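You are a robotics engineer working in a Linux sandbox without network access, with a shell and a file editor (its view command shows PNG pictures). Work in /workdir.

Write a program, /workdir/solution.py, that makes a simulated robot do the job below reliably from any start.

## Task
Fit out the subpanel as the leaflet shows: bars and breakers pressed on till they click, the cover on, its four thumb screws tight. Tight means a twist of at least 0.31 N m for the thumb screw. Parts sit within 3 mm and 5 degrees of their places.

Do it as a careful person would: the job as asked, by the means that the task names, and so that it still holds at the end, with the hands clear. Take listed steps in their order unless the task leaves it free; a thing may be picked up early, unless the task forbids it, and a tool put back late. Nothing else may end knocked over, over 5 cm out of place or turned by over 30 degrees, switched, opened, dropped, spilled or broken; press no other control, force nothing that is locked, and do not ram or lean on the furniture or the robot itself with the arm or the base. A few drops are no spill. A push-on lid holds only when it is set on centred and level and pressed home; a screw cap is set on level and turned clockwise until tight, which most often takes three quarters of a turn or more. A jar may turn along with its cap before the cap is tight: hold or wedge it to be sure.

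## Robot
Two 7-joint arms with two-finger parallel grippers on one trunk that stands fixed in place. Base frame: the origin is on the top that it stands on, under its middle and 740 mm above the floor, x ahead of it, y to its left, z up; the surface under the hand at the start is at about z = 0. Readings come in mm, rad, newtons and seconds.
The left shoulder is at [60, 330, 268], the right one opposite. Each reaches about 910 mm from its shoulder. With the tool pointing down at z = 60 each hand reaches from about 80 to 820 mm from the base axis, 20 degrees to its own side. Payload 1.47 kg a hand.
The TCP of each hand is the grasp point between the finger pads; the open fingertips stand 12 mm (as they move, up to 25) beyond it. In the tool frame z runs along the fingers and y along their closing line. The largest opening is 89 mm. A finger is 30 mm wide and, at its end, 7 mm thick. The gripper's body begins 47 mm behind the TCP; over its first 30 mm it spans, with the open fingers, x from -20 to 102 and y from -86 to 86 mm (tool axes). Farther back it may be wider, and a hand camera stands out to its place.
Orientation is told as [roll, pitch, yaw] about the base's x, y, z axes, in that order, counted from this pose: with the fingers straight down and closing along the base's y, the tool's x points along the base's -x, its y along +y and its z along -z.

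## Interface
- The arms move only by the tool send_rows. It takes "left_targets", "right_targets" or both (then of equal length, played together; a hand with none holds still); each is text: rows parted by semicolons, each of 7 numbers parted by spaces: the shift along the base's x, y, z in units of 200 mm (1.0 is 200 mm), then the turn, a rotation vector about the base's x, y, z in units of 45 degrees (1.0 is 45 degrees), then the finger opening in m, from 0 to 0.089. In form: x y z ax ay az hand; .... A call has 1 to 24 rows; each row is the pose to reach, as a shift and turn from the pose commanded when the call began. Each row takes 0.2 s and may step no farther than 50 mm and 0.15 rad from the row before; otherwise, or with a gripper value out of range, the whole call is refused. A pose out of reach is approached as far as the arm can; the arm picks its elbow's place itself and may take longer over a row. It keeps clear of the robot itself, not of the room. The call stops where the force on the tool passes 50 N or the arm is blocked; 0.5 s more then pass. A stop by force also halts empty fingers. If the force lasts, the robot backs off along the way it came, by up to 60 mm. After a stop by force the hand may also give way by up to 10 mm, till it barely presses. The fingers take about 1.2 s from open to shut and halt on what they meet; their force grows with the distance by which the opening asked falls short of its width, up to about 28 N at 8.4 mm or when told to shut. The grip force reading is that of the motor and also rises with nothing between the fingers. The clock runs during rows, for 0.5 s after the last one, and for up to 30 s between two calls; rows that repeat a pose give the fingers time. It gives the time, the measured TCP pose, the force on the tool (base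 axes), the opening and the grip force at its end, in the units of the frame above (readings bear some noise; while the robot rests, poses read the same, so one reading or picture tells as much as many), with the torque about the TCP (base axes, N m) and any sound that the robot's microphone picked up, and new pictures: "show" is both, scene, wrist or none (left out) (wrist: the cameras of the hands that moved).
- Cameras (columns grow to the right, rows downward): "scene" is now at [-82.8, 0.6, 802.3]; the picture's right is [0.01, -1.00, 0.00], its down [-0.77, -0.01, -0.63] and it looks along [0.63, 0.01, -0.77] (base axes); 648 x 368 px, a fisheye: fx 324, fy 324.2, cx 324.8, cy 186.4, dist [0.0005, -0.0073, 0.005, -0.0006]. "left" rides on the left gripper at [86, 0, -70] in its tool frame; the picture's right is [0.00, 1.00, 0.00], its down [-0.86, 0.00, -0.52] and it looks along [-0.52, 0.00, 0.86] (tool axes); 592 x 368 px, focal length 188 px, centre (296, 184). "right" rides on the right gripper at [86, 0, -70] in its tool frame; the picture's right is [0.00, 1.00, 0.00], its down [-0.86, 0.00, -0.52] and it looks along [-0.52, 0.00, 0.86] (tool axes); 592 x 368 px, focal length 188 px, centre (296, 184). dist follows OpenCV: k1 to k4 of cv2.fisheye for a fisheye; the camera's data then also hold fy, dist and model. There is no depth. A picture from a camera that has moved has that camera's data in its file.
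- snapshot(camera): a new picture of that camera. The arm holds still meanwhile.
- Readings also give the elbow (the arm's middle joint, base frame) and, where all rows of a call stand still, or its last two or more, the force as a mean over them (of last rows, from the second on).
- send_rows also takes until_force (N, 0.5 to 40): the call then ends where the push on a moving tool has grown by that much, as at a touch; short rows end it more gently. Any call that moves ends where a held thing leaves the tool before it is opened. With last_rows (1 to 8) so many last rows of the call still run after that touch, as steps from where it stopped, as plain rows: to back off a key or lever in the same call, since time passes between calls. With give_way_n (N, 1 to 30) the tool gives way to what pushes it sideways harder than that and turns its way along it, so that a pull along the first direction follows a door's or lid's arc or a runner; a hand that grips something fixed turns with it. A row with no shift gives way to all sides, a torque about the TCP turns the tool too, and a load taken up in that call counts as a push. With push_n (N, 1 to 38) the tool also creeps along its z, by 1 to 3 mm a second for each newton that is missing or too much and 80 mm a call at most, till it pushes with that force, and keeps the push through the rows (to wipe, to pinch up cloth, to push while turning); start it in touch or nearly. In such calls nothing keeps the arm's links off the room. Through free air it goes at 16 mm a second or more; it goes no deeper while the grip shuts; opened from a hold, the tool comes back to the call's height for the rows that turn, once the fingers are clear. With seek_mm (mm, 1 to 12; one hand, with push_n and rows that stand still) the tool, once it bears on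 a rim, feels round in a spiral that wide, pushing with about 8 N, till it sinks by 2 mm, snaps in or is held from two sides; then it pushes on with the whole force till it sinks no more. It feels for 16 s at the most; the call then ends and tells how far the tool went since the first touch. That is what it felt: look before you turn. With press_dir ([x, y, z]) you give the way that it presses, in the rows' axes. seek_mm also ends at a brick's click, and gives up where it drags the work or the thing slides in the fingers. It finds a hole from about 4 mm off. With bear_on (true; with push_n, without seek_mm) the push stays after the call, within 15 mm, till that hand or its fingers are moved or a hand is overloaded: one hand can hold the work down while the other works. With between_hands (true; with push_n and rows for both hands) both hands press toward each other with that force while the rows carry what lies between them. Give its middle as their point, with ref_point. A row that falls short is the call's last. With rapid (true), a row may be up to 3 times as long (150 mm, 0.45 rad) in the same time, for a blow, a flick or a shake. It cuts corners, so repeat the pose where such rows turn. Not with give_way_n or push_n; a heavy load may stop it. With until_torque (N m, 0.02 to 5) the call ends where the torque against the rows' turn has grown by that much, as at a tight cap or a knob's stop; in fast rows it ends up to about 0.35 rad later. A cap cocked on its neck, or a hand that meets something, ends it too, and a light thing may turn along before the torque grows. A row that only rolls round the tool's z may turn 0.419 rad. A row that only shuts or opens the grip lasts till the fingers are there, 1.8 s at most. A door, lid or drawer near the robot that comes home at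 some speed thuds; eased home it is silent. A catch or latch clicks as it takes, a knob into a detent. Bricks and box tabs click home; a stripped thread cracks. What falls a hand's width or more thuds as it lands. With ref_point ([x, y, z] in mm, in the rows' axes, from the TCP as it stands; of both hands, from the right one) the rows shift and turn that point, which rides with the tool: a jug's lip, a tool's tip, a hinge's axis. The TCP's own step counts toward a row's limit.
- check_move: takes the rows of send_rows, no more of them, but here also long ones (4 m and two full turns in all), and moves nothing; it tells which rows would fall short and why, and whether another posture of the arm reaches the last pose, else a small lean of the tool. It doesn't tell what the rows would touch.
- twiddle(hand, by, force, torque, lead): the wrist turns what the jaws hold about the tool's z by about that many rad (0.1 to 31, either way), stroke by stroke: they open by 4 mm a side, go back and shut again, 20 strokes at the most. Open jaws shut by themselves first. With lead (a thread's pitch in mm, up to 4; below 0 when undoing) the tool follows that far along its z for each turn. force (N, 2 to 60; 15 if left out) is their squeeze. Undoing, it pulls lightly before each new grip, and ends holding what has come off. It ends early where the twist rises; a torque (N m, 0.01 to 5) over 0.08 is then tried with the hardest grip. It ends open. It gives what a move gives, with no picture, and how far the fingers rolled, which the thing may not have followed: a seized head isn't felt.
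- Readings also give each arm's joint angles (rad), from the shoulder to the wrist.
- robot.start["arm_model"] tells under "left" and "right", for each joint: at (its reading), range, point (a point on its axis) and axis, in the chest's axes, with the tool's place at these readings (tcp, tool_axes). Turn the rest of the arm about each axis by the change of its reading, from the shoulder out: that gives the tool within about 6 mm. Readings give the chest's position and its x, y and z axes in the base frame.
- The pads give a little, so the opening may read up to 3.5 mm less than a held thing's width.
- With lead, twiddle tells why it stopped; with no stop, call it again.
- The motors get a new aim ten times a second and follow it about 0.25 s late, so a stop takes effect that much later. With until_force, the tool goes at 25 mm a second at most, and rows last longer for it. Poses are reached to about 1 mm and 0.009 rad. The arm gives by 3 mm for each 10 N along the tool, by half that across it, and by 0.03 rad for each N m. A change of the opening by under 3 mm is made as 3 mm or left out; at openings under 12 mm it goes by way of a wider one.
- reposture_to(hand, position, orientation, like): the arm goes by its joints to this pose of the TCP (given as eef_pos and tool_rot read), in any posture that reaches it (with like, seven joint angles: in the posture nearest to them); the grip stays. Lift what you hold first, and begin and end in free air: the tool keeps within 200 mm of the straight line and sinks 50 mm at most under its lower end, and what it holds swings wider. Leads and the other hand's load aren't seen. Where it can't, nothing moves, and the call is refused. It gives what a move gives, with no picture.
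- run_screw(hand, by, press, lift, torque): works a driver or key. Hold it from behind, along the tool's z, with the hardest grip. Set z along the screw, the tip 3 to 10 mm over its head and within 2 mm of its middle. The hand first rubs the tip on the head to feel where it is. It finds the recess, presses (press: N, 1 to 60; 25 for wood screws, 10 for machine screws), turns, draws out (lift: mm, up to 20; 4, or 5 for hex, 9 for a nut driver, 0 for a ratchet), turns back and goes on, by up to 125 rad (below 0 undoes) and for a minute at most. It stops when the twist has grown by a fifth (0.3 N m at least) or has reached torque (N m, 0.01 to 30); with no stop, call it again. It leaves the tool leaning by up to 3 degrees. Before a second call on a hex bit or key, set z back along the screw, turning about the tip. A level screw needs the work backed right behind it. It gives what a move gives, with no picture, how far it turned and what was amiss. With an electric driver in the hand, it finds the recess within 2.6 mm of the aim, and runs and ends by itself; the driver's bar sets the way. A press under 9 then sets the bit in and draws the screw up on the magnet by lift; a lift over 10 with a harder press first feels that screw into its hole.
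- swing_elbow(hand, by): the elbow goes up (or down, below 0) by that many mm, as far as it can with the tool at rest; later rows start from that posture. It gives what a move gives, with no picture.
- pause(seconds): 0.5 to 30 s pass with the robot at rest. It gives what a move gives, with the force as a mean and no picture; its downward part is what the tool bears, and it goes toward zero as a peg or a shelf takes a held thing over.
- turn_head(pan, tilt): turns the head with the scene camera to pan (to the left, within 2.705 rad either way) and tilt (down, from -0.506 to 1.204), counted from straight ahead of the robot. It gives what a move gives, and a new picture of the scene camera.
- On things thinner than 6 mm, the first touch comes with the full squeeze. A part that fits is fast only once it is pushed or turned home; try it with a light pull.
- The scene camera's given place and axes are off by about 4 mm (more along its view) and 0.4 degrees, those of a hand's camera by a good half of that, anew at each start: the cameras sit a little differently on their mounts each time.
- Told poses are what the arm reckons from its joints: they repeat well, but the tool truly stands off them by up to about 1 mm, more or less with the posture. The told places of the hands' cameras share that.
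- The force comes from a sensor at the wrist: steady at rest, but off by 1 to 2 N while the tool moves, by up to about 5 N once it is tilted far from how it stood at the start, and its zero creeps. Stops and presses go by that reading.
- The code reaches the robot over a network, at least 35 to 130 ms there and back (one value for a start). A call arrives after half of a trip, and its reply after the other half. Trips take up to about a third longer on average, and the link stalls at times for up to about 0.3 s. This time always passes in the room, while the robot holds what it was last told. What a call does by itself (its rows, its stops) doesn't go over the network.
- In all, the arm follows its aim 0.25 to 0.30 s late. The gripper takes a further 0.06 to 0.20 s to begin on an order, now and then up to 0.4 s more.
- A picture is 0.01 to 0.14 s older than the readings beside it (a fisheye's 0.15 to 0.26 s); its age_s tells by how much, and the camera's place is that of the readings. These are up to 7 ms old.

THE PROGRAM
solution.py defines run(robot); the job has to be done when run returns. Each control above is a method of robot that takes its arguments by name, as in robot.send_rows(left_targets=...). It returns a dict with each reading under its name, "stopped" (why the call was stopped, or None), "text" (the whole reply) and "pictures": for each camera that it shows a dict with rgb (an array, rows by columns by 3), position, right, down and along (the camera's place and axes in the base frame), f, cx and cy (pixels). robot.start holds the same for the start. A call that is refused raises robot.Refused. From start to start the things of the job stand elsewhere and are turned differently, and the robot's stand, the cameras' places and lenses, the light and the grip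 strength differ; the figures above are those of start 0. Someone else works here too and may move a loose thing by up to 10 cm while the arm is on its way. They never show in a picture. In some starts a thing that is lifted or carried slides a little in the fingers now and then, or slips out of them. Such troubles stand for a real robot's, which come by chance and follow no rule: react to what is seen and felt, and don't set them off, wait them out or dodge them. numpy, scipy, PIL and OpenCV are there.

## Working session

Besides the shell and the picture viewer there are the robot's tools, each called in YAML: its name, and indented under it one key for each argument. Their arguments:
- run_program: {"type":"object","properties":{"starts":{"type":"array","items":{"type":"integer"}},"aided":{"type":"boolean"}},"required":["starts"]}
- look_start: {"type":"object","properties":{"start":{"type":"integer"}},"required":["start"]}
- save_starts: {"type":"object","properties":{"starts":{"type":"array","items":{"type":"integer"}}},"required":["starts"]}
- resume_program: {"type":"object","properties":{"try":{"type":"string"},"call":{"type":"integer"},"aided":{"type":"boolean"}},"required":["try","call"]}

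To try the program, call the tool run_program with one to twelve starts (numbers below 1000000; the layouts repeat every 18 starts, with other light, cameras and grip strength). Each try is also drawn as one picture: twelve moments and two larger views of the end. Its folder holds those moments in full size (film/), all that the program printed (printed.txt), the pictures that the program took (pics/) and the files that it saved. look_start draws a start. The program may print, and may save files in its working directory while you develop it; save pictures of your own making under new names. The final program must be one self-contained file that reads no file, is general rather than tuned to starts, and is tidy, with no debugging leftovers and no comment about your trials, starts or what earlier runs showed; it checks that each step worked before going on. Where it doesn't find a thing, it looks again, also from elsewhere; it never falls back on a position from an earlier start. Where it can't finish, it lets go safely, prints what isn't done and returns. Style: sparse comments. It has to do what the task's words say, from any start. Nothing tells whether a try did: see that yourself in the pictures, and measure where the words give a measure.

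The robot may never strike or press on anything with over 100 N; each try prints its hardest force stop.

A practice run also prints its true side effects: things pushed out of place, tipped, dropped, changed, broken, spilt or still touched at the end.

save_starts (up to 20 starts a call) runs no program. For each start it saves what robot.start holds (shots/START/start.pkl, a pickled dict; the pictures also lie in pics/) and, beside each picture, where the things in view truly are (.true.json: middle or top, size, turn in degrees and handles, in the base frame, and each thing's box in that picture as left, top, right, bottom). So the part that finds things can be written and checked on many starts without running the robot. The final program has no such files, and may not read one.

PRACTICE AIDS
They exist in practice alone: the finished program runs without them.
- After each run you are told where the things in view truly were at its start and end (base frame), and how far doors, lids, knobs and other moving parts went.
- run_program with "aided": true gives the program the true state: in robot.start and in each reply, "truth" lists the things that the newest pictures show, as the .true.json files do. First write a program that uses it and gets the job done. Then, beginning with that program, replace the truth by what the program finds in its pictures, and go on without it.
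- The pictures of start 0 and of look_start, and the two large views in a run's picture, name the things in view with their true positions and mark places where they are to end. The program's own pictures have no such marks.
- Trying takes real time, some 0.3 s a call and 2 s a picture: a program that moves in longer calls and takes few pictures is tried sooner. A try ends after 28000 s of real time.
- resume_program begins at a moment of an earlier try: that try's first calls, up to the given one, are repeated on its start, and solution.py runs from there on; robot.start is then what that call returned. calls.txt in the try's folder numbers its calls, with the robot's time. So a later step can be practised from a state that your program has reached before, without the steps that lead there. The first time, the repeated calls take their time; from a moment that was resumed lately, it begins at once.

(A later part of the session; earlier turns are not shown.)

```bash
cd /workdir && cat src/h_job.py
```

```text
# ---------------------------------------------------------------- the job

class Entry(NamedTuple):
    """Heights above a part's place: where to look, where to start feeling, and where it may be let go."""
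    look: float
    feel: float
    free: float


BREAKER_ENTRY, BAR_ENTRY, SCREW_ENTRY, TABLE_ENTRY = Entry(68, 47, 5), Entry(32, 9, 3.8), Entry(19, 10, 2.2), Entry(30, 8, 4)
NUDGES = (0.9, -0.9, 1.8, -1.8, 0, 2.7, -2.7)
COUNTS = {"green": 1, "red": 3, "blue": 3, "white": 2, "screw": 4, "copper": 1, "silver": 1}
TWIST = 0.39
LOWEST_EYE = BOX_TOP + 55
LOOKOUTS = [(-130, -80), (-130, 80), (-130, 330)] + [(x, y) for x in (-30, 130) for y in (-520, -300, -80, 80, 330, 560)]


class Job:
    def __init__(self, robot):
        self.shared = shared = dict(robot.start, latched=0)
        self.left, self.right = self.hands = [Hand(robot, name, shared) for name in ("left", "right")]
        self.hand = self.left
        self.box = self.board = self.cover = None
        self.board_pushed, self.gap_widened = np.zeros(3), False
        self.loose, self.fitted = [], []

    def known(self, but=None):
        things = [(BOX, self.box), (BOARD, self.board), (COVER, self.cover)]
        things += [(part.shape, part.pose) for part in self.fitted + self.loose if part is not but]
        return [(shape, T) for shape, T in things if T is not None]

    def missing(self, kind):
        return COUNTS[kind] - sum(part.kind == kind for part in self.fitted + self.loose)

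    def use(self, hand):
        for other in self.hands:
            if other is not hand:
                other.park()
        self.hand = hand
        return hand

    def upright_at(self, point, yaws, ease=0.92):
        """The hand and the upright pose that are best for work at a point; the hand in use is preferred."""
        choices = [(hand, pointing_down(point, yaw)) for hand in self.hands for yaw in yaws]

        def cost(choice):
            hand, T = choice
            strain = max(hand.strain(T), hand.strain(shift(z=hand.too_low(T)) @ T))
            return max(strain, ease) + 0.04 * (hand is not self.hand) + 0.003 * norm(rotvec(T @ inv(hand.pose)))
        return min(choices, key=cost)

    def view_from(self, hand, T):
        self.use(hand).travel(hand.within_reach(T), 89)
        return hand.look()

    # ------------------------------------------------------------ finding

    def prepare(self):
        self.right.unwind()
        self.left.unwind()
        for y in (60, -140, 260):
            overview = self.view_from(self.left, pointing_down((520, y, 330), 180))
            self.box = find_box(overview)
            if self.box is not None:
                break
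        else:
            raise Trouble("the box was not found")
        self.calibrate(self.right)
        self.calibrate(self.left)
        views = [overview]
        for y in (330, 200, 460):
            views.append(self.view_from(self.left, pointing_down((560, self.box[1, 3] + y, 330), 180)))
            self.board = find_board(views, self.known())
            if self.board is not None:
                self.survey()
                return
        raise Trouble("the board with the parts was not found")

    def calibrate(self, hand):
        """Finds a hand camera's errors from several pictures of the empty box."""
        views = []
        for yaw, x, y, z, lean in ((180, -30, 0, 200, 0), (180, 10, 0, 150, 20), (90, 0, 40, 200, 0), (90, 0, 0, 130, 0), (30, 30, 0, 200, 0)):
            T = frame(self.box[:3, 3]) @ pointing_down((x, y * hand.side, z), yaw * hand.side) @ spin(Y, -lean)
            views.append(self.view_from(hand, T))
        found = fit(BOX_MARKS, self.box, views, "xyc", (10, 8, 6, 4, 3), lens=hand.lens)
        found = fit(BOX, found.pose, views, "xyc", (3, 2, 1.5, 1.5), lens=hand.lens)
        if found.match < 0.5:
            raise Trouble(f"the {hand.name} camera does not make out the box")
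        self.box = found.pose
        balance(views, self.box)

    def survey(self, keep=None):
        """Looks the board over and lists the loose parts anew."""
        places = ((-60, 0, 200, 180), (80, 130, 190, 180), (80, -110, 190, 180), (110, -60, 190, 90))
        views = [self.view_from(self.left, frame(self.board[:3, 3]) @ pointing_down(place[:3], place[3])) for place in places]
        before, self.loose = self.loose, [part for part in self.loose if part is keep or self.in_box(part.middle)]
        levels = Relief(self.known()).levels
        for kind in COUNTS:
            if kind == "screw":
                board = find_board(views[:3], [thing for thing in self.known() if thing[0] is not BOARD])
                self.board = self.board if board is None else board
            count = self.missing(kind)
            if count > 0:
                self.loose += [Part(kind, f.pose, kind in COLOURS and f.match > 0.55 and f.pose[2, 2] > 0.999)
                               for f in find_parts(kind, count, views, self.known(), levels, self.board[:3, 3])]
        for part in before:
            # One that is gone from its place may lie toppled close by, in the way of the fingers.
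            if self.missing(part.kind) and all(norm(other.middle - part.middle) > 15 for other in self.loose):
                self.inspect(part.kind, part.middle, part.pose)

    def in_box(self, point, margin=0.0):
        return bool((abs(apply(inv(self.box), point)[:2]) < BOX_HALF + margin).all())

    def on_board(self, point):
        return point[2] > BOARD_TOP - 1 and bool((abs(apply(inv(self.board), point)[:2]) < BOARD_HALF + 25).all())

    def track_box(self, view, wide=False, more=()):
        """Follows the box, with all that is in it, to where a picture shows it."""
        def contents(T):
            return [(part.shape, T @ inv(start) @ part.pose) for part in self.fitted] + [(part.shape, part.pose) for part in more]

        if view.eye[2] < LOWEST_EYE:
            return True
        shape, start = (BOX, self.box) if self.cover is None else (COVER, self.cover)
        seen = fit(shape, start, [view], "xyc", (3, 2, 1.5, 1.5), contents(start))
        if wide or seen.match < 0.6:
            places = itertools.product((-75, 0, 75), (-75, 0, 75), range(-16, 17, 2)) if wide else [(0, 0, 0)]
            guesses = [start @ shift(x, y) @ spin(Z, yaw) for x, y, yaw in places]
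            T = best_fit(shape, guesses, [view], 38 if wide else 6, "xyc", others=contents(start)).pose
            seen = max(seen, fit(shape, T, [view], "xyc", (2, 1.5, 1.5), contents(T)), key=lambda f: f.match)
        if seen.match < 0.4:
            return False
        moved = seen.pose @ inv(start)
        for part in self.fitted + [part for part in self.loose if self.in_box(part.middle) and part not in more]:
            part.pose = moved @ part.pose
        self.box, self.cover = moved @ self.box, None if self.cover is None else seen.pose
        return True

    def refind_box(self):
        for y in (0, 60, -60):
            hand, T = self.upright_at(self.box[:3, 3] + (-20, y, 240), [180])
            if self.track_box(self.view_from(hand, T), wide=True):
                return
        raise Trouble("the box is not where it was")

    def close_views(self, point, known):
        """Pictures of a point, one after the other, from different sides on which nothing hides it."""
        hand, _ = self.upright_at(point + 60 * Z, [180])
        rim = point + np.array([(0, 0, 0), (10, 0, 0), (-10, 0, 0), (0, 10, 0), (0, -10, 0)])
        yaws = np.arange(0, 360, 30)
        poses = [hand.within_reach(pointing_down((*point[:2], max(point[2] + 75, 130)), yaw)) for yaw in yaws]
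        costs = np.zeros(len(yaws))
        for k, T in enumerate(poses):
            eye = apply(T, (86, 0, -70))
            hidden = sum(shape.hides(apply(inv(P), eye), apply(inv(P), rim), -0.5).sum() for shape, P in nearby(known, point))
            costs[k] = hidden + norm((T[:3, 3] - point)[:2]) / 40 + 50 * (hand.strain(T) > 1) + 0.1 * norm(rotvec(T @ inv(hand.pose)))
        for _ in range(4):
            k = costs.argmin()
            yield self.view_from(hand, poses[k])
            costs += np.interp(abs(wrap(yaws - yaws[k])), [0, 30, 60, 90, 120, 150], [20, 8, 4, 0, 0, 1])

    def inspect(self, kind, point, guess=None):
        """Looks closely for a part at or near a point; one that shows only at a distance is looked at again."""
        known = self.known()
        levels = Relief(known).levels
        for _ in range(2):
            shots, views = self.close_views(point, known), []
            for _ in range(2):
                views += itertools.islice(shots, 2)
                found = find_parts(kind, 1, views, known, levels, point, guess, self.in_box(point, 40))
                leaning = found and kind in BAR_PLACES and abs(found[0].pose[2, :3]).max() < 0.99
                if found and found[0].match > 0.6 and not leaning:
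                    break
            else:
                found += find_tumbled(kind, views, known, point) if kind in COLOURS else []
            if not found:
                return None
            part = Part(kind, max(found, key=lambda f: f.match).pose)
            if norm((part.middle - point)[:2]) < 35:
                break
            point, guess = part.middle, part.pose
        self.loose.append(part)
        return part

    def hunt(self, kind, point):
        """Searches the table and the box for a part, beginning near a point."""
        tried = []
        lookouts = [self.box[:3, 3] + (x, y, 210) for x, y in LOOKOUTS]
        for lookout in sorted(lookouts, key=lambda lookout: norm(lookout - point)):
            view = self.view_from(*self.upright_at(lookout, [180]))
            marks = sorted(seeds(kind, view, self.known(), self.in_box(lookout, 50)), key=lambda seed: -seed[0])
            fresh = (mark for _, mark, _ in marks if all(norm((mark - other)[:2]) > 45 for other in tried))
            for mark in itertools.islice(fresh, 2):
                tried.append(mark)
                with suppress(Trouble):
                    found = self.inspect(kind, mark)
                    if found:
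                        return found
        return None

    def refind(self, part):
        """Looks for a part where it was last thought to be; if it is not there, things around it may have moved too."""
        self.loose.remove(part)
        found = self.inspect(part.kind, part.middle, part.pose)
        if found and norm(found.middle - part.middle) < 12:
            found.failed, found.doubted = part.failed, part.doubted
        elif not found or self.on_board(found.middle):
            self.survey(keep=found)
            self.loose = [other for other in self.loose if other.sure or other.kind != part.kind or norm(other.middle - part.middle) > 8]
        return found or (self.hunt(part.kind, part.middle) if self.missing(part.kind) else None)

    def locate(self, kind, goal, part):
        """A loose part of this kind whose pose is known well, if possible the one last handled."""
        for again in range(4):
            if part not in self.loose:
                parts = [part for part in self.loose if part.kind == kind]
                part = min(parts, key=lambda p: norm(p.middle - goal[:3, 3]) + 50 * p.turns_needed, default=None)
            if part is None:
                if again:
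                    self.widen_gap()
                self.survey()
                part = self.hunt(kind, self.board[:3, 3]) if all(other.kind != kind for other in self.loose) else None
            elif not part.sure:
                part = self.refind(part)
            if part:
                return part
        return None

    # ------------------------------------------------------------ moving parts

    def free_holes(self):
        holes = [self.box @ shift(x, y, SCREW_REST) for x, y in SCREW_HOLES]
        return [T for T in holes if not any(part.is_at(T) for part in self.fitted + self.loose)]

    def resting_places(self, part, turns, relief, hand):
        """Poses on open ground near the board or the box where a part may be set down for this hand, with their costs."""
        grid = np.vstack([self.board[:3, 3] + [(x, y, 0) for x in range(-100, 141, 20) for y in range(-100, 241, 20)],
                          self.box[:3, 3] + [(150, y, 0) for y in range(-80, 161, 20)]])
        room = relief.room(grid) - (25 if part.kind == "screw" else 52)
        strain = hand.strain(np.array([pointing_down(point + 140 * Z, 180) for point in grid]))
        stretch = (np.linalg.norm((grid - hand.shoulder)[:, :2], axis=1) - 430).clip(0) / 10 * (turns > 0)
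        costs = 0.1 * (60 - room).clip(0) + 3 * (-room).clip(0) + np.linalg.norm(grid - part.middle, axis=1) / 100 + stretch
        costs[(room < (0 if part.kind == "screw" else -24)) | (strain > 0.98)] = np.inf
        targets, extras = [], []
        for _ in range(5):
            point, cost = grid[costs.argmin()], costs.min()
            costs[np.linalg.norm(grid - point, axis=1) < 70] = np.inf
            level = float(relief.height[relief.cells(point)])
            for rest, yaw in itertools.product(part.rests(turns) if cost < np.inf else [], range(0, 360, 15)):
                T = resting(part.shape, spin(Z, yaw) @ rest)
                T = frame((point - part.shape.middle(T)) * [1, 1, 0] + level * Z) @ T
                if relief.room(apply(T, part.shape.skin[0])).min() > 4:
                    targets.append(T)
                    extras.append(cost)
        if turns == 1 and targets:
            nexts = np.array([[axes(part.shape.middle(T) + 8 * Z, side * np.cross(T[:3, 2], Z), -Z - 1.2 * T[:3, 2]) @ shift(z=-22)
                               for T in targets] for side in (1, -1)])
            later = [effort(hand, poses, 90) + 50 * (relief.margins_kept(poses, body_points(40)) < 4) for poses in nexts]
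            extras += np.min(later, 0).clip(0, 60) - 15
        return targets, extras

    def plan(self, part, goal):
        """A move straight to the goal or, failing that, to where the part can be taken better."""
        others = self.known(but=part)
        here = Relief(others)
        yaws = range(0, 360, 15) if part.kind == "screw" else (0, 180) if part.kind in BAR_PLACES else (0,)
        finisher = min(self.hands, key=lambda hand: norm(hand.shoulder - goal[:3, 3]))
        options = []
        if part.kind not in COLOURS or angle(part.pose[:3, 2], Z) < 12:
            options.append((0, [goal @ spin(Z, yaw) for yaw in yaws], 0, here))
        if part.kind in COLOURS and options:
            # Between two neighbours the fingers cannot follow a breaker all the way: it slides down the last bit.
            options.append((12, [goal], 0, Relief([(shape, T if shape is BOX else shift(z=-MOST_DROP) @ T) for shape, T in others])))
        if part.kind == "screw" and not (part.turns_needed == 0 and self.in_box(part.middle)):
            holes = [T for T in self.free_holes() if finisher.strain(T @ pointing_down((0, 0, 100), 180)) < 1]
            options.append((8, [T @ spin(Z, yaw) for T in holes for yaw in yaws], 0, here))
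< truncated lines 279-374 >
...)
            target = self.box @ place
            if part.kind == "screw" and view.eye[2] > LOWEST_EYE:
                hole = fit(COVER_HOLE, target, [view], "xy", (3, 2, 1.5), [(part.shape, part.pose)])
                target = hole.pose if hole.match > 0.45 and norm((hole.pose - target)[:3, 3]) < 2.5 else target
            T = shift(z=height) @ target @ held
            near = norm(rotvec(T @ inv(hand.pose))) < 0.05 and norm((T[:3, 3] - hand.at)[:2]) < 4
            hand.swing(T)
            if near:
                break
        return target, held

    def feel_in(self, hand, T, entry, stop=-2.0):
        """Lowers a held part till the tool is `stop` above T, feeling for the way in where it catches."""
        def arrived():
            hand.ease_to(T[2, 3] + stop, 1.4 if entry is BREAKER_ENTRY else 1.0)
            return hand.at[2] - T[2, 3] < max(entry.free, stop + 1.5)
        if hand.ease_to(T[2, 3] + entry.feel, 4, 5):
            return False
        if arrived():
            return True
        if entry is BREAKER_ENTRY:
            for nudge in NUDGES:
                aside = (T[:3, 3] + nudge * self.box[:3, 1] - hand.at) * [1, 1, 0]
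                hand.rows([2 * Z, 2 * Z + aside])
                if arrived():
                    return True
        elif entry is not TABLE_ENTRY:
            for _ in range(2):
                hand.seek()
                if hand.at[2] - T[2, 3] < entry.free:
                    return True
        return False

    def put(self, part, move, grasp):
        """Sets a held part down at the move's target."""
        hand, target, in_box = move.hand, move.target, self.in_box(move.target[:3, 3])
        entry = SCREW_ENTRY if part.kind == "screw" else BAR_ENTRY if part.kind in BAR_PLACES else BREAKER_ENTRY
        entry, place, held, stop = entry if in_box else TABLE_ENTRY, inv(self.box) @ target, grasp, -2.0
        hand.travel(shift(z=entry.look) @ target @ grasp)
        for first in (True, False):
            if in_box:
                target, held = self.aim(part, hand, place, grasp, entry.look, first)
            else:
                held = in_hand(part.kind, grasp, hand.look(), first)
                hand.swing(shift(z=entry.look) @ target @ held)
            T = target @ held
            if entry is BREAKER_ENTRY:
                stop = clearance(Relief([(other.shape, other.pose) for other in self.fitted]), T, move)
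            seated = self.feel_in(hand, T, entry, stop)
            if seated or not hand.draw_out():
                hand.release(move.release)
                part.pose, part.sure, part.failed, part.doubted = target, in_box and seated, [], False
                return
            hand.ease_to(T[2, 3] + entry.look, 3, 8)
        raise Trouble("it does not go into its place")

    def carry(self, part, move):
        """Takes a part to the move's target or, failing that, back to where it was."""
        part.sure, hand = False, move.hand
        grasp = self.pick(part, move)
        origin = part.pose
        try:
            hand.lift()
            try:
                self.put(part, move, grasp)
                # A bar that was turned over on the way is looked at again: it would fit its posts upside down too.
                part.sure &= part.kind not in BAR_PLACES or origin[2, 2] > 0.7
            except Slipped:
                raise
            except Trouble:
                part.pose = origin
                hand.travel(shift(z=20) @ origin @ grasp)
                in_hole = part.kind == "screw" and part.turns_needed == 0
                self.feel_in(hand, origin @ grasp, SCREW_ENTRY if in_hole else TABLE_ENTRY)
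                hand.release(move.opening)
                raise
        except Slipped:
            part.pose, part.failed = hand.pose @ inv(grasp), []
            below = Relief(self.known(but=part)).levels(part.middle)[0]
            part.pose = shift(z=below - apply(part.pose, part.shape.points)[:, 2].min()) @ part.pose
            for other in self.loose:
                other.sure &= norm(other.middle - part.middle) > 110
            raise

    def bring_nearer(self, part, goal):
        move = self.plan(part, goal)
        cost = move.cost if move else np.inf
        if cost > AWKWARD and not part.is_at(goal) and self.push_free(part, goal, cost):
            return
        if move:
            self.carry(part, move)
        elif not part.is_at(goal):
            if self.in_box(part.middle, 45) and not self.in_box(part.middle):
                self.widen_gap()
            raise Trouble("there is no room to grasp it")

    def let_go(self):
        """Sets down what a hand holds, opens it a little and lifts it clear."""
        hand = self.hand
        if len(hand.load):
            with suppress(Slipped):
                hand.ease_to(hand.at[2] - apply(hand.pose, hand.load)[:, 2].min(), 2)
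        if hand.asked < 3 < hand.opening:
            hand.release(hand.opening + 6)
        hand.rise()

    # ------------------------------------------------------------ fastening

    def press_on(self, part):
        """Presses a bar, or a breaker beside its toggle, with shut fingertips."""
        spot, turn = ((0, 0, BAR_TOP), 90) if part.kind in BAR_PLACES else ((-19, 0, BREAKER_TOP), 0)
        yaw = heading(self.box[:3, 0]) + turn
        self.hand.rise()
        hand, T = self.upright_at(apply(part.pose, spot) + tip_reach(0) * Z, (yaw, yaw + 180))
        self.use(hand).travel(shift(z=16) @ T, 0)
        sits = hand.ease_to(T[2, 3] - 4, 1.2) and hand.at[2] < T[2, 3] + 5
        if sits:
            hand.press(T[2, 3] - 5)
        hand.slide((0, 0, 30))
        if not sits:
            raise Trouble("it does not sit in its place")

    def press_home(self, *more):
        """Presses the nearest bars and breakers till each of them has been heard to latch; one may spring up again."""
        parts = [part for part in self.fitted + list(more) if part.kind != "screw"]
        centre = more[0].middle if more else self.hand.at
        for part in sorted(parts, key=lambda part: norm(part.middle - centre)):
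            if self.shared["latched"] < len(parts) and (self.cover is None or part.kind in COLOURS):
                self.press_on(part)
        if self.shared["latched"] < len(parts):
            raise Trouble("it did not click")

    def tighten(self, part):
        """Turns a screw that stands in its hole down till it is tight; after an early stop, its knob must be seen down."""
        self.hand.rise()
        point = apply(part.pose, (0, 0, 16.5 + tip_reach(25)))
        hand = min(self.hands, key=lambda hand: norm(hand.shoulder - point))
        T = pointing_down(point, heading(point - hand.shoulder) + 270)
        self.use(hand).travel(shift(z=30) @ T, 37)
        seen = fit(part.shape, part.pose, [hand.look()], "xy", (3, 2, 1.5, 1.5))
        pose = seen.pose if seen.match > 0.45 and norm((seen.pose - part.pose)[:3, 3]) < 2.5 else part.pose
        T = frame((pose - part.pose)[:3, 3]) @ T
        hand.swing(shift(z=28) @ T)
        if hand.ease_to(T[2, 3]) and hand.at[2] > T[2, 3] + 2:
            raise Trouble("the fingers met something")
        # A quarter turn at a time: longer strokes swing the elbow round toward the leaflet's stand.
        for quarters in range(28):
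            stopped = hand.move("twiddle", hand=hand.name, by=np.pi / 2, force=15, torque=TWIST, lead=0.8)
            if stopped and "too hard" not in stopped:
                break
            hand.rows([STILL] * 13, yaw=np.clip(rotvec(T @ inv(hand.pose))[2] / DEG, 0, 110))
        hand.grip(37)
        hand.rise(12)
        self.refind_box()
        if "torque asked for" not in (stopped or "") or (quarters < 12 and not self.has_come_down(part)):
            raise Trouble("it does not turn down tight")

    def has_come_down(self, screw):
        views = list(itertools.islice(self.close_views(screw.middle, self.known(but=screw)), 2))
        return fit(screw.shape, shift(z=-1.5) @ screw.pose, views, "xyz", (4, 3, 2, 1.5, 1.5)).pose[2, 3] < SCREW_REST - 1.5

    def install(self, kind, place):
        """Brings a part of this kind to a place in the box and fastens it there."""
        part, misfit = None, False
        for _ in range(16):
            try:
                part = self.locate(kind, self.box @ place, part)
                if part is None:
                    break
                if misfit or not part.is_at(self.box @ place):
                    misfit = False
                    self.bring_nearer(part, self.box @ place)
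                if part.sure and part.is_at(self.box @ place):
                    part.pose, part.sure, misfit = self.box @ place, False, True
                    self.tighten(part) if kind == "screw" else self.press_home(part)
                    self.loose.remove(part)
                    self.fitted.append(part)
                    return
            except Trouble as why:
                print(f"{kind}: {why}; trying again")
                if part:
                    part.sure = False
                self.let_go()
                if self.in_box(self.hand.at, 30) or "box" in str(why):
                    self.refind_box()
        raise Trouble("it could not be fitted" if part else "it was not found")

    # ------------------------------------------------------------ the cover

    def locate_cover(self, guess):
        """The cover's pose, from a search and then from two pictures right above it."""
        known = [thing for thing in self.known() if thing[0] is BOX]
        places = [self.box[:3, 3] + (x, y, 0) for x, y in ((0, -370), (0, -200), (0, -520), (0, 0))]
        for place in places if guess is None else [guess[:3, 3]] + places:
            views = [self.view_from(self.right, pointing_down((place[0] - 20, place[1], 300), 180))]
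            on_box = self.in_box(place, 60)
            cover = find_cover(views, [] if on_box else known, 65 if on_box else 20, [] if guess is None else [guess])
            if cover is not None:
                views.append(self.view_from(self.right, pointing_down(cover[:3, 3] + (0, 20, 190), -90)))
                seen = fit(COVER, cover, views, "xyzabc", (6, 4, 3, 2, 1.5))
                if seen.match > 0.45:
                    return seen.pose
        return None

    def cover_in_hand(self, grasp):
        """The tool's pose on the held cover, which may have sagged about the line between the pads."""
        def merit(seen):
            return seen.match - 0.015 * norm(apply(seen.pose @ grasp, pivot) - pivot)

        pivot = 15 * Z
        for least in (0.6, 0.55, 0.45):
            view = self.right.look()
            views = [view.within(view.tool)]
            sagged = [about(inv(grasp), pivot, spin(Y, sag)) for sag in range(-8, 49, 4)]
            rough = max((fit(COVER, T, views, "xyzabc", (8, 6, 4, 3, 2, 1.5)) for T in sagged), key=merit)
            seen = max((fit(COVER, rough.pose @ shift(y=y), views, "xyzabc", (5, 3, 2, 1.5)) for y in range(-16, 17, 4)), key=merit)
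            if seen.match > least:
                self.right.hold(COVER, inv(seen.pose))
                return inv(seen.pose)
        raise Trouble("it does not show in the hand")

    def pick_cover(self, cover, seat):
        """Takes the cover where a handle bends down, so that it cannot swing about the handle."""
        hand = self.right
        grasps = np.array([pointing_down((a * HANDLE[0], b * 46, COVER_THICK + 1 + tip_reach(10)), -90 * b) for a in (1, -1) for b in (1, -1)])
        grasp = grasps[(effort(hand, cover @ grasps, 100) + effort(hand, seat @ grasps, 60)).argmin()]
        hand.travel(shift(z=50) @ cover @ grasp, 36)
        seen = fit(COVER, cover, [hand.look()], "xyc", (5, 4, 3, 2, 1.5))
        if seen.match < 0.45:
            raise Trouble("it is not where it was")
        T = seen.pose @ grasp
        hand.swing(shift(z=45) @ T)
        if hand.ease_to(T[2, 3]) and hand.at[2] > T[2, 3] + 3:
            raise Trouble("the fingers met something")
        hand.grip(0)
        if not 6 < hand.opening < 14:
            raise Trouble("the handle is not between the fingers")
        hand.hold(COVER, grasp)
        hand.lift()
        return self.cover_in_hand(grasp)

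    def put_cover(self, grasp, place):
        """Carries the cover high enough for it to sag on the way, levels it and lowers it round the breakers."""
        hand = self.right
        hand.slide((0, 0, max(0, 290 - hand.at[2])), 8)
        hand.swing(shift(z=150) @ self.box @ place @ grasp)
        for n, nudge in enumerate(((0, 0), (0, 0), (0, 1.2), (0, -1.2), (1, 0), (-1, 0))):
            for height in (110, 60, 34, 26)[2 * bool(n):]:
                grasp = self.cover_in_hand(grasp)
                T = shift(*nudge) @ self.box @ place @ grasp
                hand.swing(shift(z=height) @ T)
            hand.ease_to(T[2, 3] - 3, 1.0)
            if hand.at[2] - T[2, 3] < 4:
                hand.release(30)
                return
            hand.ease_to(T[2, 3] + 34, 2, 8)
        raise Trouble("it does not go round the breakers")

    def install_cover(self):
        cover = None
        self.track_box(self.view_from(self.right, pointing_down(self.box[:3, 3] + (0, 20, 190), -90)))
        for _ in range(8):
            try:
                cover = self.locate_cover(cover)
                if cover is None:
                    break
                place = shift(z=BOX_TOP) @ spin(Z, 180 * (angle(self.box[:3, 0], cover[:3, 0]) > 90))
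                seat = self.box @ place
                if abs(apply(cover, COVER.points) - apply(seat, COVER.points)).max() < 6:
                    self.cover = seat
                    return
                self.put_cover(self.pick_cover(cover, seat), place)
                cover = seat
            except Trouble as why:
                print(f"cover: {why}; trying again")
                self.let_go()
        raise Trouble("it could not be put on" if cover is not None else "it was not found")


def run(robot):
    job = Job(robot)
    steps = [("finding the box and the parts", job.prepare)]
    steps += [(f"{metal} bar", partial(job.install, metal, shift(*at, BAR_SEAT))) for metal, at in BAR_PLACES.items()]
    steps += [(f"{colour} breaker in slot {int(slot)}", partial(job.install, colour, shift(0, (slot - 5.5) * SLOT_PITCH, BREAKER_SEAT)))
              for colour, slot in BREAKER_STEPS]
    steps += [("cover", job.install_cover)]
    steps += [(f"thumb screw {n}", partial(job.install, "screw", shift(*at, SCREW_REST))) for n, at in enumerate(SCREW_HOLES, 1)]
    steps += [("all breakers latched", job.press_home)]
    try:
        while steps:
            steps[0][1]()
            print("done:", steps.pop(0)[0])
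    except Exception as why:
        print(f"{steps[0][0]}: {why}")
        print("not done:", ", ".join(name for name, _ in steps))
    with suppress(Trouble):
        job.let_go()
        job.hand.park()
```

```bash
cd /workdir && sed -n 275,378p src/h_job.py; cat dev/z1.py
```

```text
            options.append((12, [goal], 0, Relief([(shape, T if shape is BOX else shift(z=-MOST_DROP) @ T) for shape, T in others])))
        if part.kind == "screw" and not (part.turns_needed == 0 and self.in_box(part.middle)):
            holes = [T for T in self.free_holes() if finisher.strain(T @ pointing_down((0, 0, 100), 180)) < 1]
            options.append((8, [T @ spin(Z, yaw) for T in holes for yaw in yaws], 0, here))
        for turns, hand in itertools.product(range(part.turns_needed + 1), self.hands):
            taker = finisher if turns == part.turns_needed == 0 and not part.failed else self.left
            cost = 60 + 30 * turns + 80 * (turns == part.turns_needed) + 60 * (hand is not taker)
            options.append((cost, *self.resting_places(part, turns, here, hand), here))
        best = None
        for (cost, targets, extras, relief), hand in itertools.product(options, self.hands):
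            extras = np.add(extras, cost + 4 * (hand is not self.hand))
            best = plan_move(hand, part, np.array(targets), extras, here, relief, best.cost if best else np.inf) or best
        return best

    def push_free(self, part, goal, limit):
        """Slides a hemmed-in part, or the board beside it, if that makes a move cheaper than `limit`; tells whether it did."""
        def displace(parts, way):
            for other in parts:
                other.pose = frame(way) @ other.pose
            self.board = self.board if part in parts else frame(way) @ self.board

        hand, others = min(self.hands, key=lambda hand: norm(hand.shoulder - part.middle)), self.known(but=part)
        riders = [other for other in self.loose if other is not part and self.on_board(other.middle)]
        aboard = [self.board] + [other.pose for other in riders]
        fixed = Relief([thing for thing in self.known() if all(thing[1] is not T for T in aboard)])
        around, beside = Relief(others), Relief([thing for thing in self.known() if thing[0] is not BOARD])
        options = [(*push, [part]) for push in itertools.islice(pushes(hand, part.shape, part.pose, (30, 50, 80, 120), 1, around, around), 8)]
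        options += [(cost + 30, T, way, riders) for cost, T, way in pushes(hand, BOARD, self.board, (20,), 8, fixed, beside)
                    if norm(self.board_pushed + way) < 42]
        best = None
        for cost, T, way, parts in options:
            displace(parts, way)
            move = self.plan(part, goal)
            displace(parts, -way)
            if move and move.cost + cost / 2 < limit:
                limit, best = move.cost + cost / 2, (T, way, parts)
        if best is None:
            return False
        T, way, parts = best
        self.use(hand).travel(shift(z=40) @ T, 0)
        if hand.ease_to(T[2, 3]):
            raise Trouble("the fingers met something")
        displace(parts, way)
        part.sure = False
        hand.slide(way + (5 if part in parts else 12) * unit(way), 2.5, until_force=8 if part in parts else 28)
        hand.slide(-3 * unit(way))
        if part not in parts:
            self.board_pushed += way
            self.survey(keep=part)
        return True

    def widen_gap(self):
        """Slides the box a little away from the board, once, for light and room between the two."""
        if self.gap_widened:
            return
        self.refind_box()
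        side = np.sign(apply(inv(self.box), self.board[:3, 3])[1])
        way, yaw = -side * self.box[:3, 1], heading(self.box[:3, 0])
        hand, T = self.upright_at(apply(self.box, (0, side * (BOX_HALF[1] + 16), 42 + tip_reach(0))), (yaw, yaw + 180))
        self.use(hand).travel(shift(z=40) @ T, 0)
        if hand.ease_to(T[2, 3]):
            raise Trouble("the fingers met something")
        self.gap_widened = True
        hand.slide(50 * way, 2.5, until_force=38)
        hand.slide(-10 * way)
        self.refind_box()

    def pick(self, part, move):
        """Takes a part up and tells the tool's pose on it."""
        hand = self.use(move.hand)
        hand.travel(shift(z=45) @ part.pose @ move.grasp, move.opening)
        views, others = [hand.look()], nearby(self.known(but=part), part.middle)
        dofs = "xy" if part.kind == "screw" else "xyc"
        seen = best_fit(part.shape, [part.pose], views, 4, dofs, (3, 2, 1.5, 1.5), others)
        if seen.match > 0.35 and norm(part.shape.middle(seen.pose) - part.middle) < 4.5:
            part.pose = seen.pose
        elif not part.doubted and len(views[0].outline(part.shape, part.pose, others)[0]) > 20:
            part.doubted = True
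            raise Trouble("it is not where it was")
        T = part.pose @ move.grasp
        part.failed.append(T)
        hand.swing(shift(z=42) @ T)
        if hand.ease_to(T[2, 3]) and hand.at[2] > T[2, 3] + 2:
            raise Trouble("the fingers met something")
        hand.grip(0)
        if abs(hand.opening - move.width) > 2.5:
            raise Trouble(f"the fingers closed to {hand.opening} mm, not {move.width}")
        grasp = inv(part.pose) @ T @ frame((inv(T) @ hand.pose)[:3, 3] * [1, 0, 1])
        hand.hold(part.shape, grasp)
        return grasp

    def aim(self, part, hand, place, grasp, height, may_turn):
        """Brings a held part right over a place in the box by sight; tells that place and the tool's pose on the part."""
        for _ in range(3):
            view = hand.look()
            held = in_hand(part.kind, grasp, view, may_turn)
            hand.hold(part.shape, held)
            part.pose = hand.pose @ inv(held)
            if not self.track_box(view, more=[part]):
                raise Trouble("the box does not show where it was")
            target = self.box @ place
            if part.kind == "screw" and view.eye[2] > LOWEST_EYE:
                hole = fit(COVER_HOLE, target, [view], "xy", (3, 2, 1.5), [(part.shape, part.pose)])
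                target = hole.pose if hole.match > 0.45 and norm((hole.pose - target)[:3, 3]) < 2.5 else target


def _run0(robot):
    job = restore(robot)
    job.loose = []
    job.refind_box()
    hand, T = job.upright_at(apply(job.box, (0, BOX_HALF[1] + 16, 42 + tip_reach(0))), (0, 180))
    hand.travel(shift(z=40) @ T, 0)
    hand.ease_to(T[2, 3])
    for k in range(6):
        hand.slide(-7.5 * Y, 2.5)
        print(hand.at, hand.force)
        if abs(hand.force[1]) > 40: break
    hand.slide(8 * Y)
    job.refind_box()
    print(job.box[:3, 3])
    part = job.inspect("screw", np.array([520, 62, 22.0]))
    print(part and _p(part.pose))
    if part:
        move = job.plan(part, job.box @ shift(*SCREW_HOLES[3], SCREW_REST))
        print(move and move.cost)
    job.hand.park()
```

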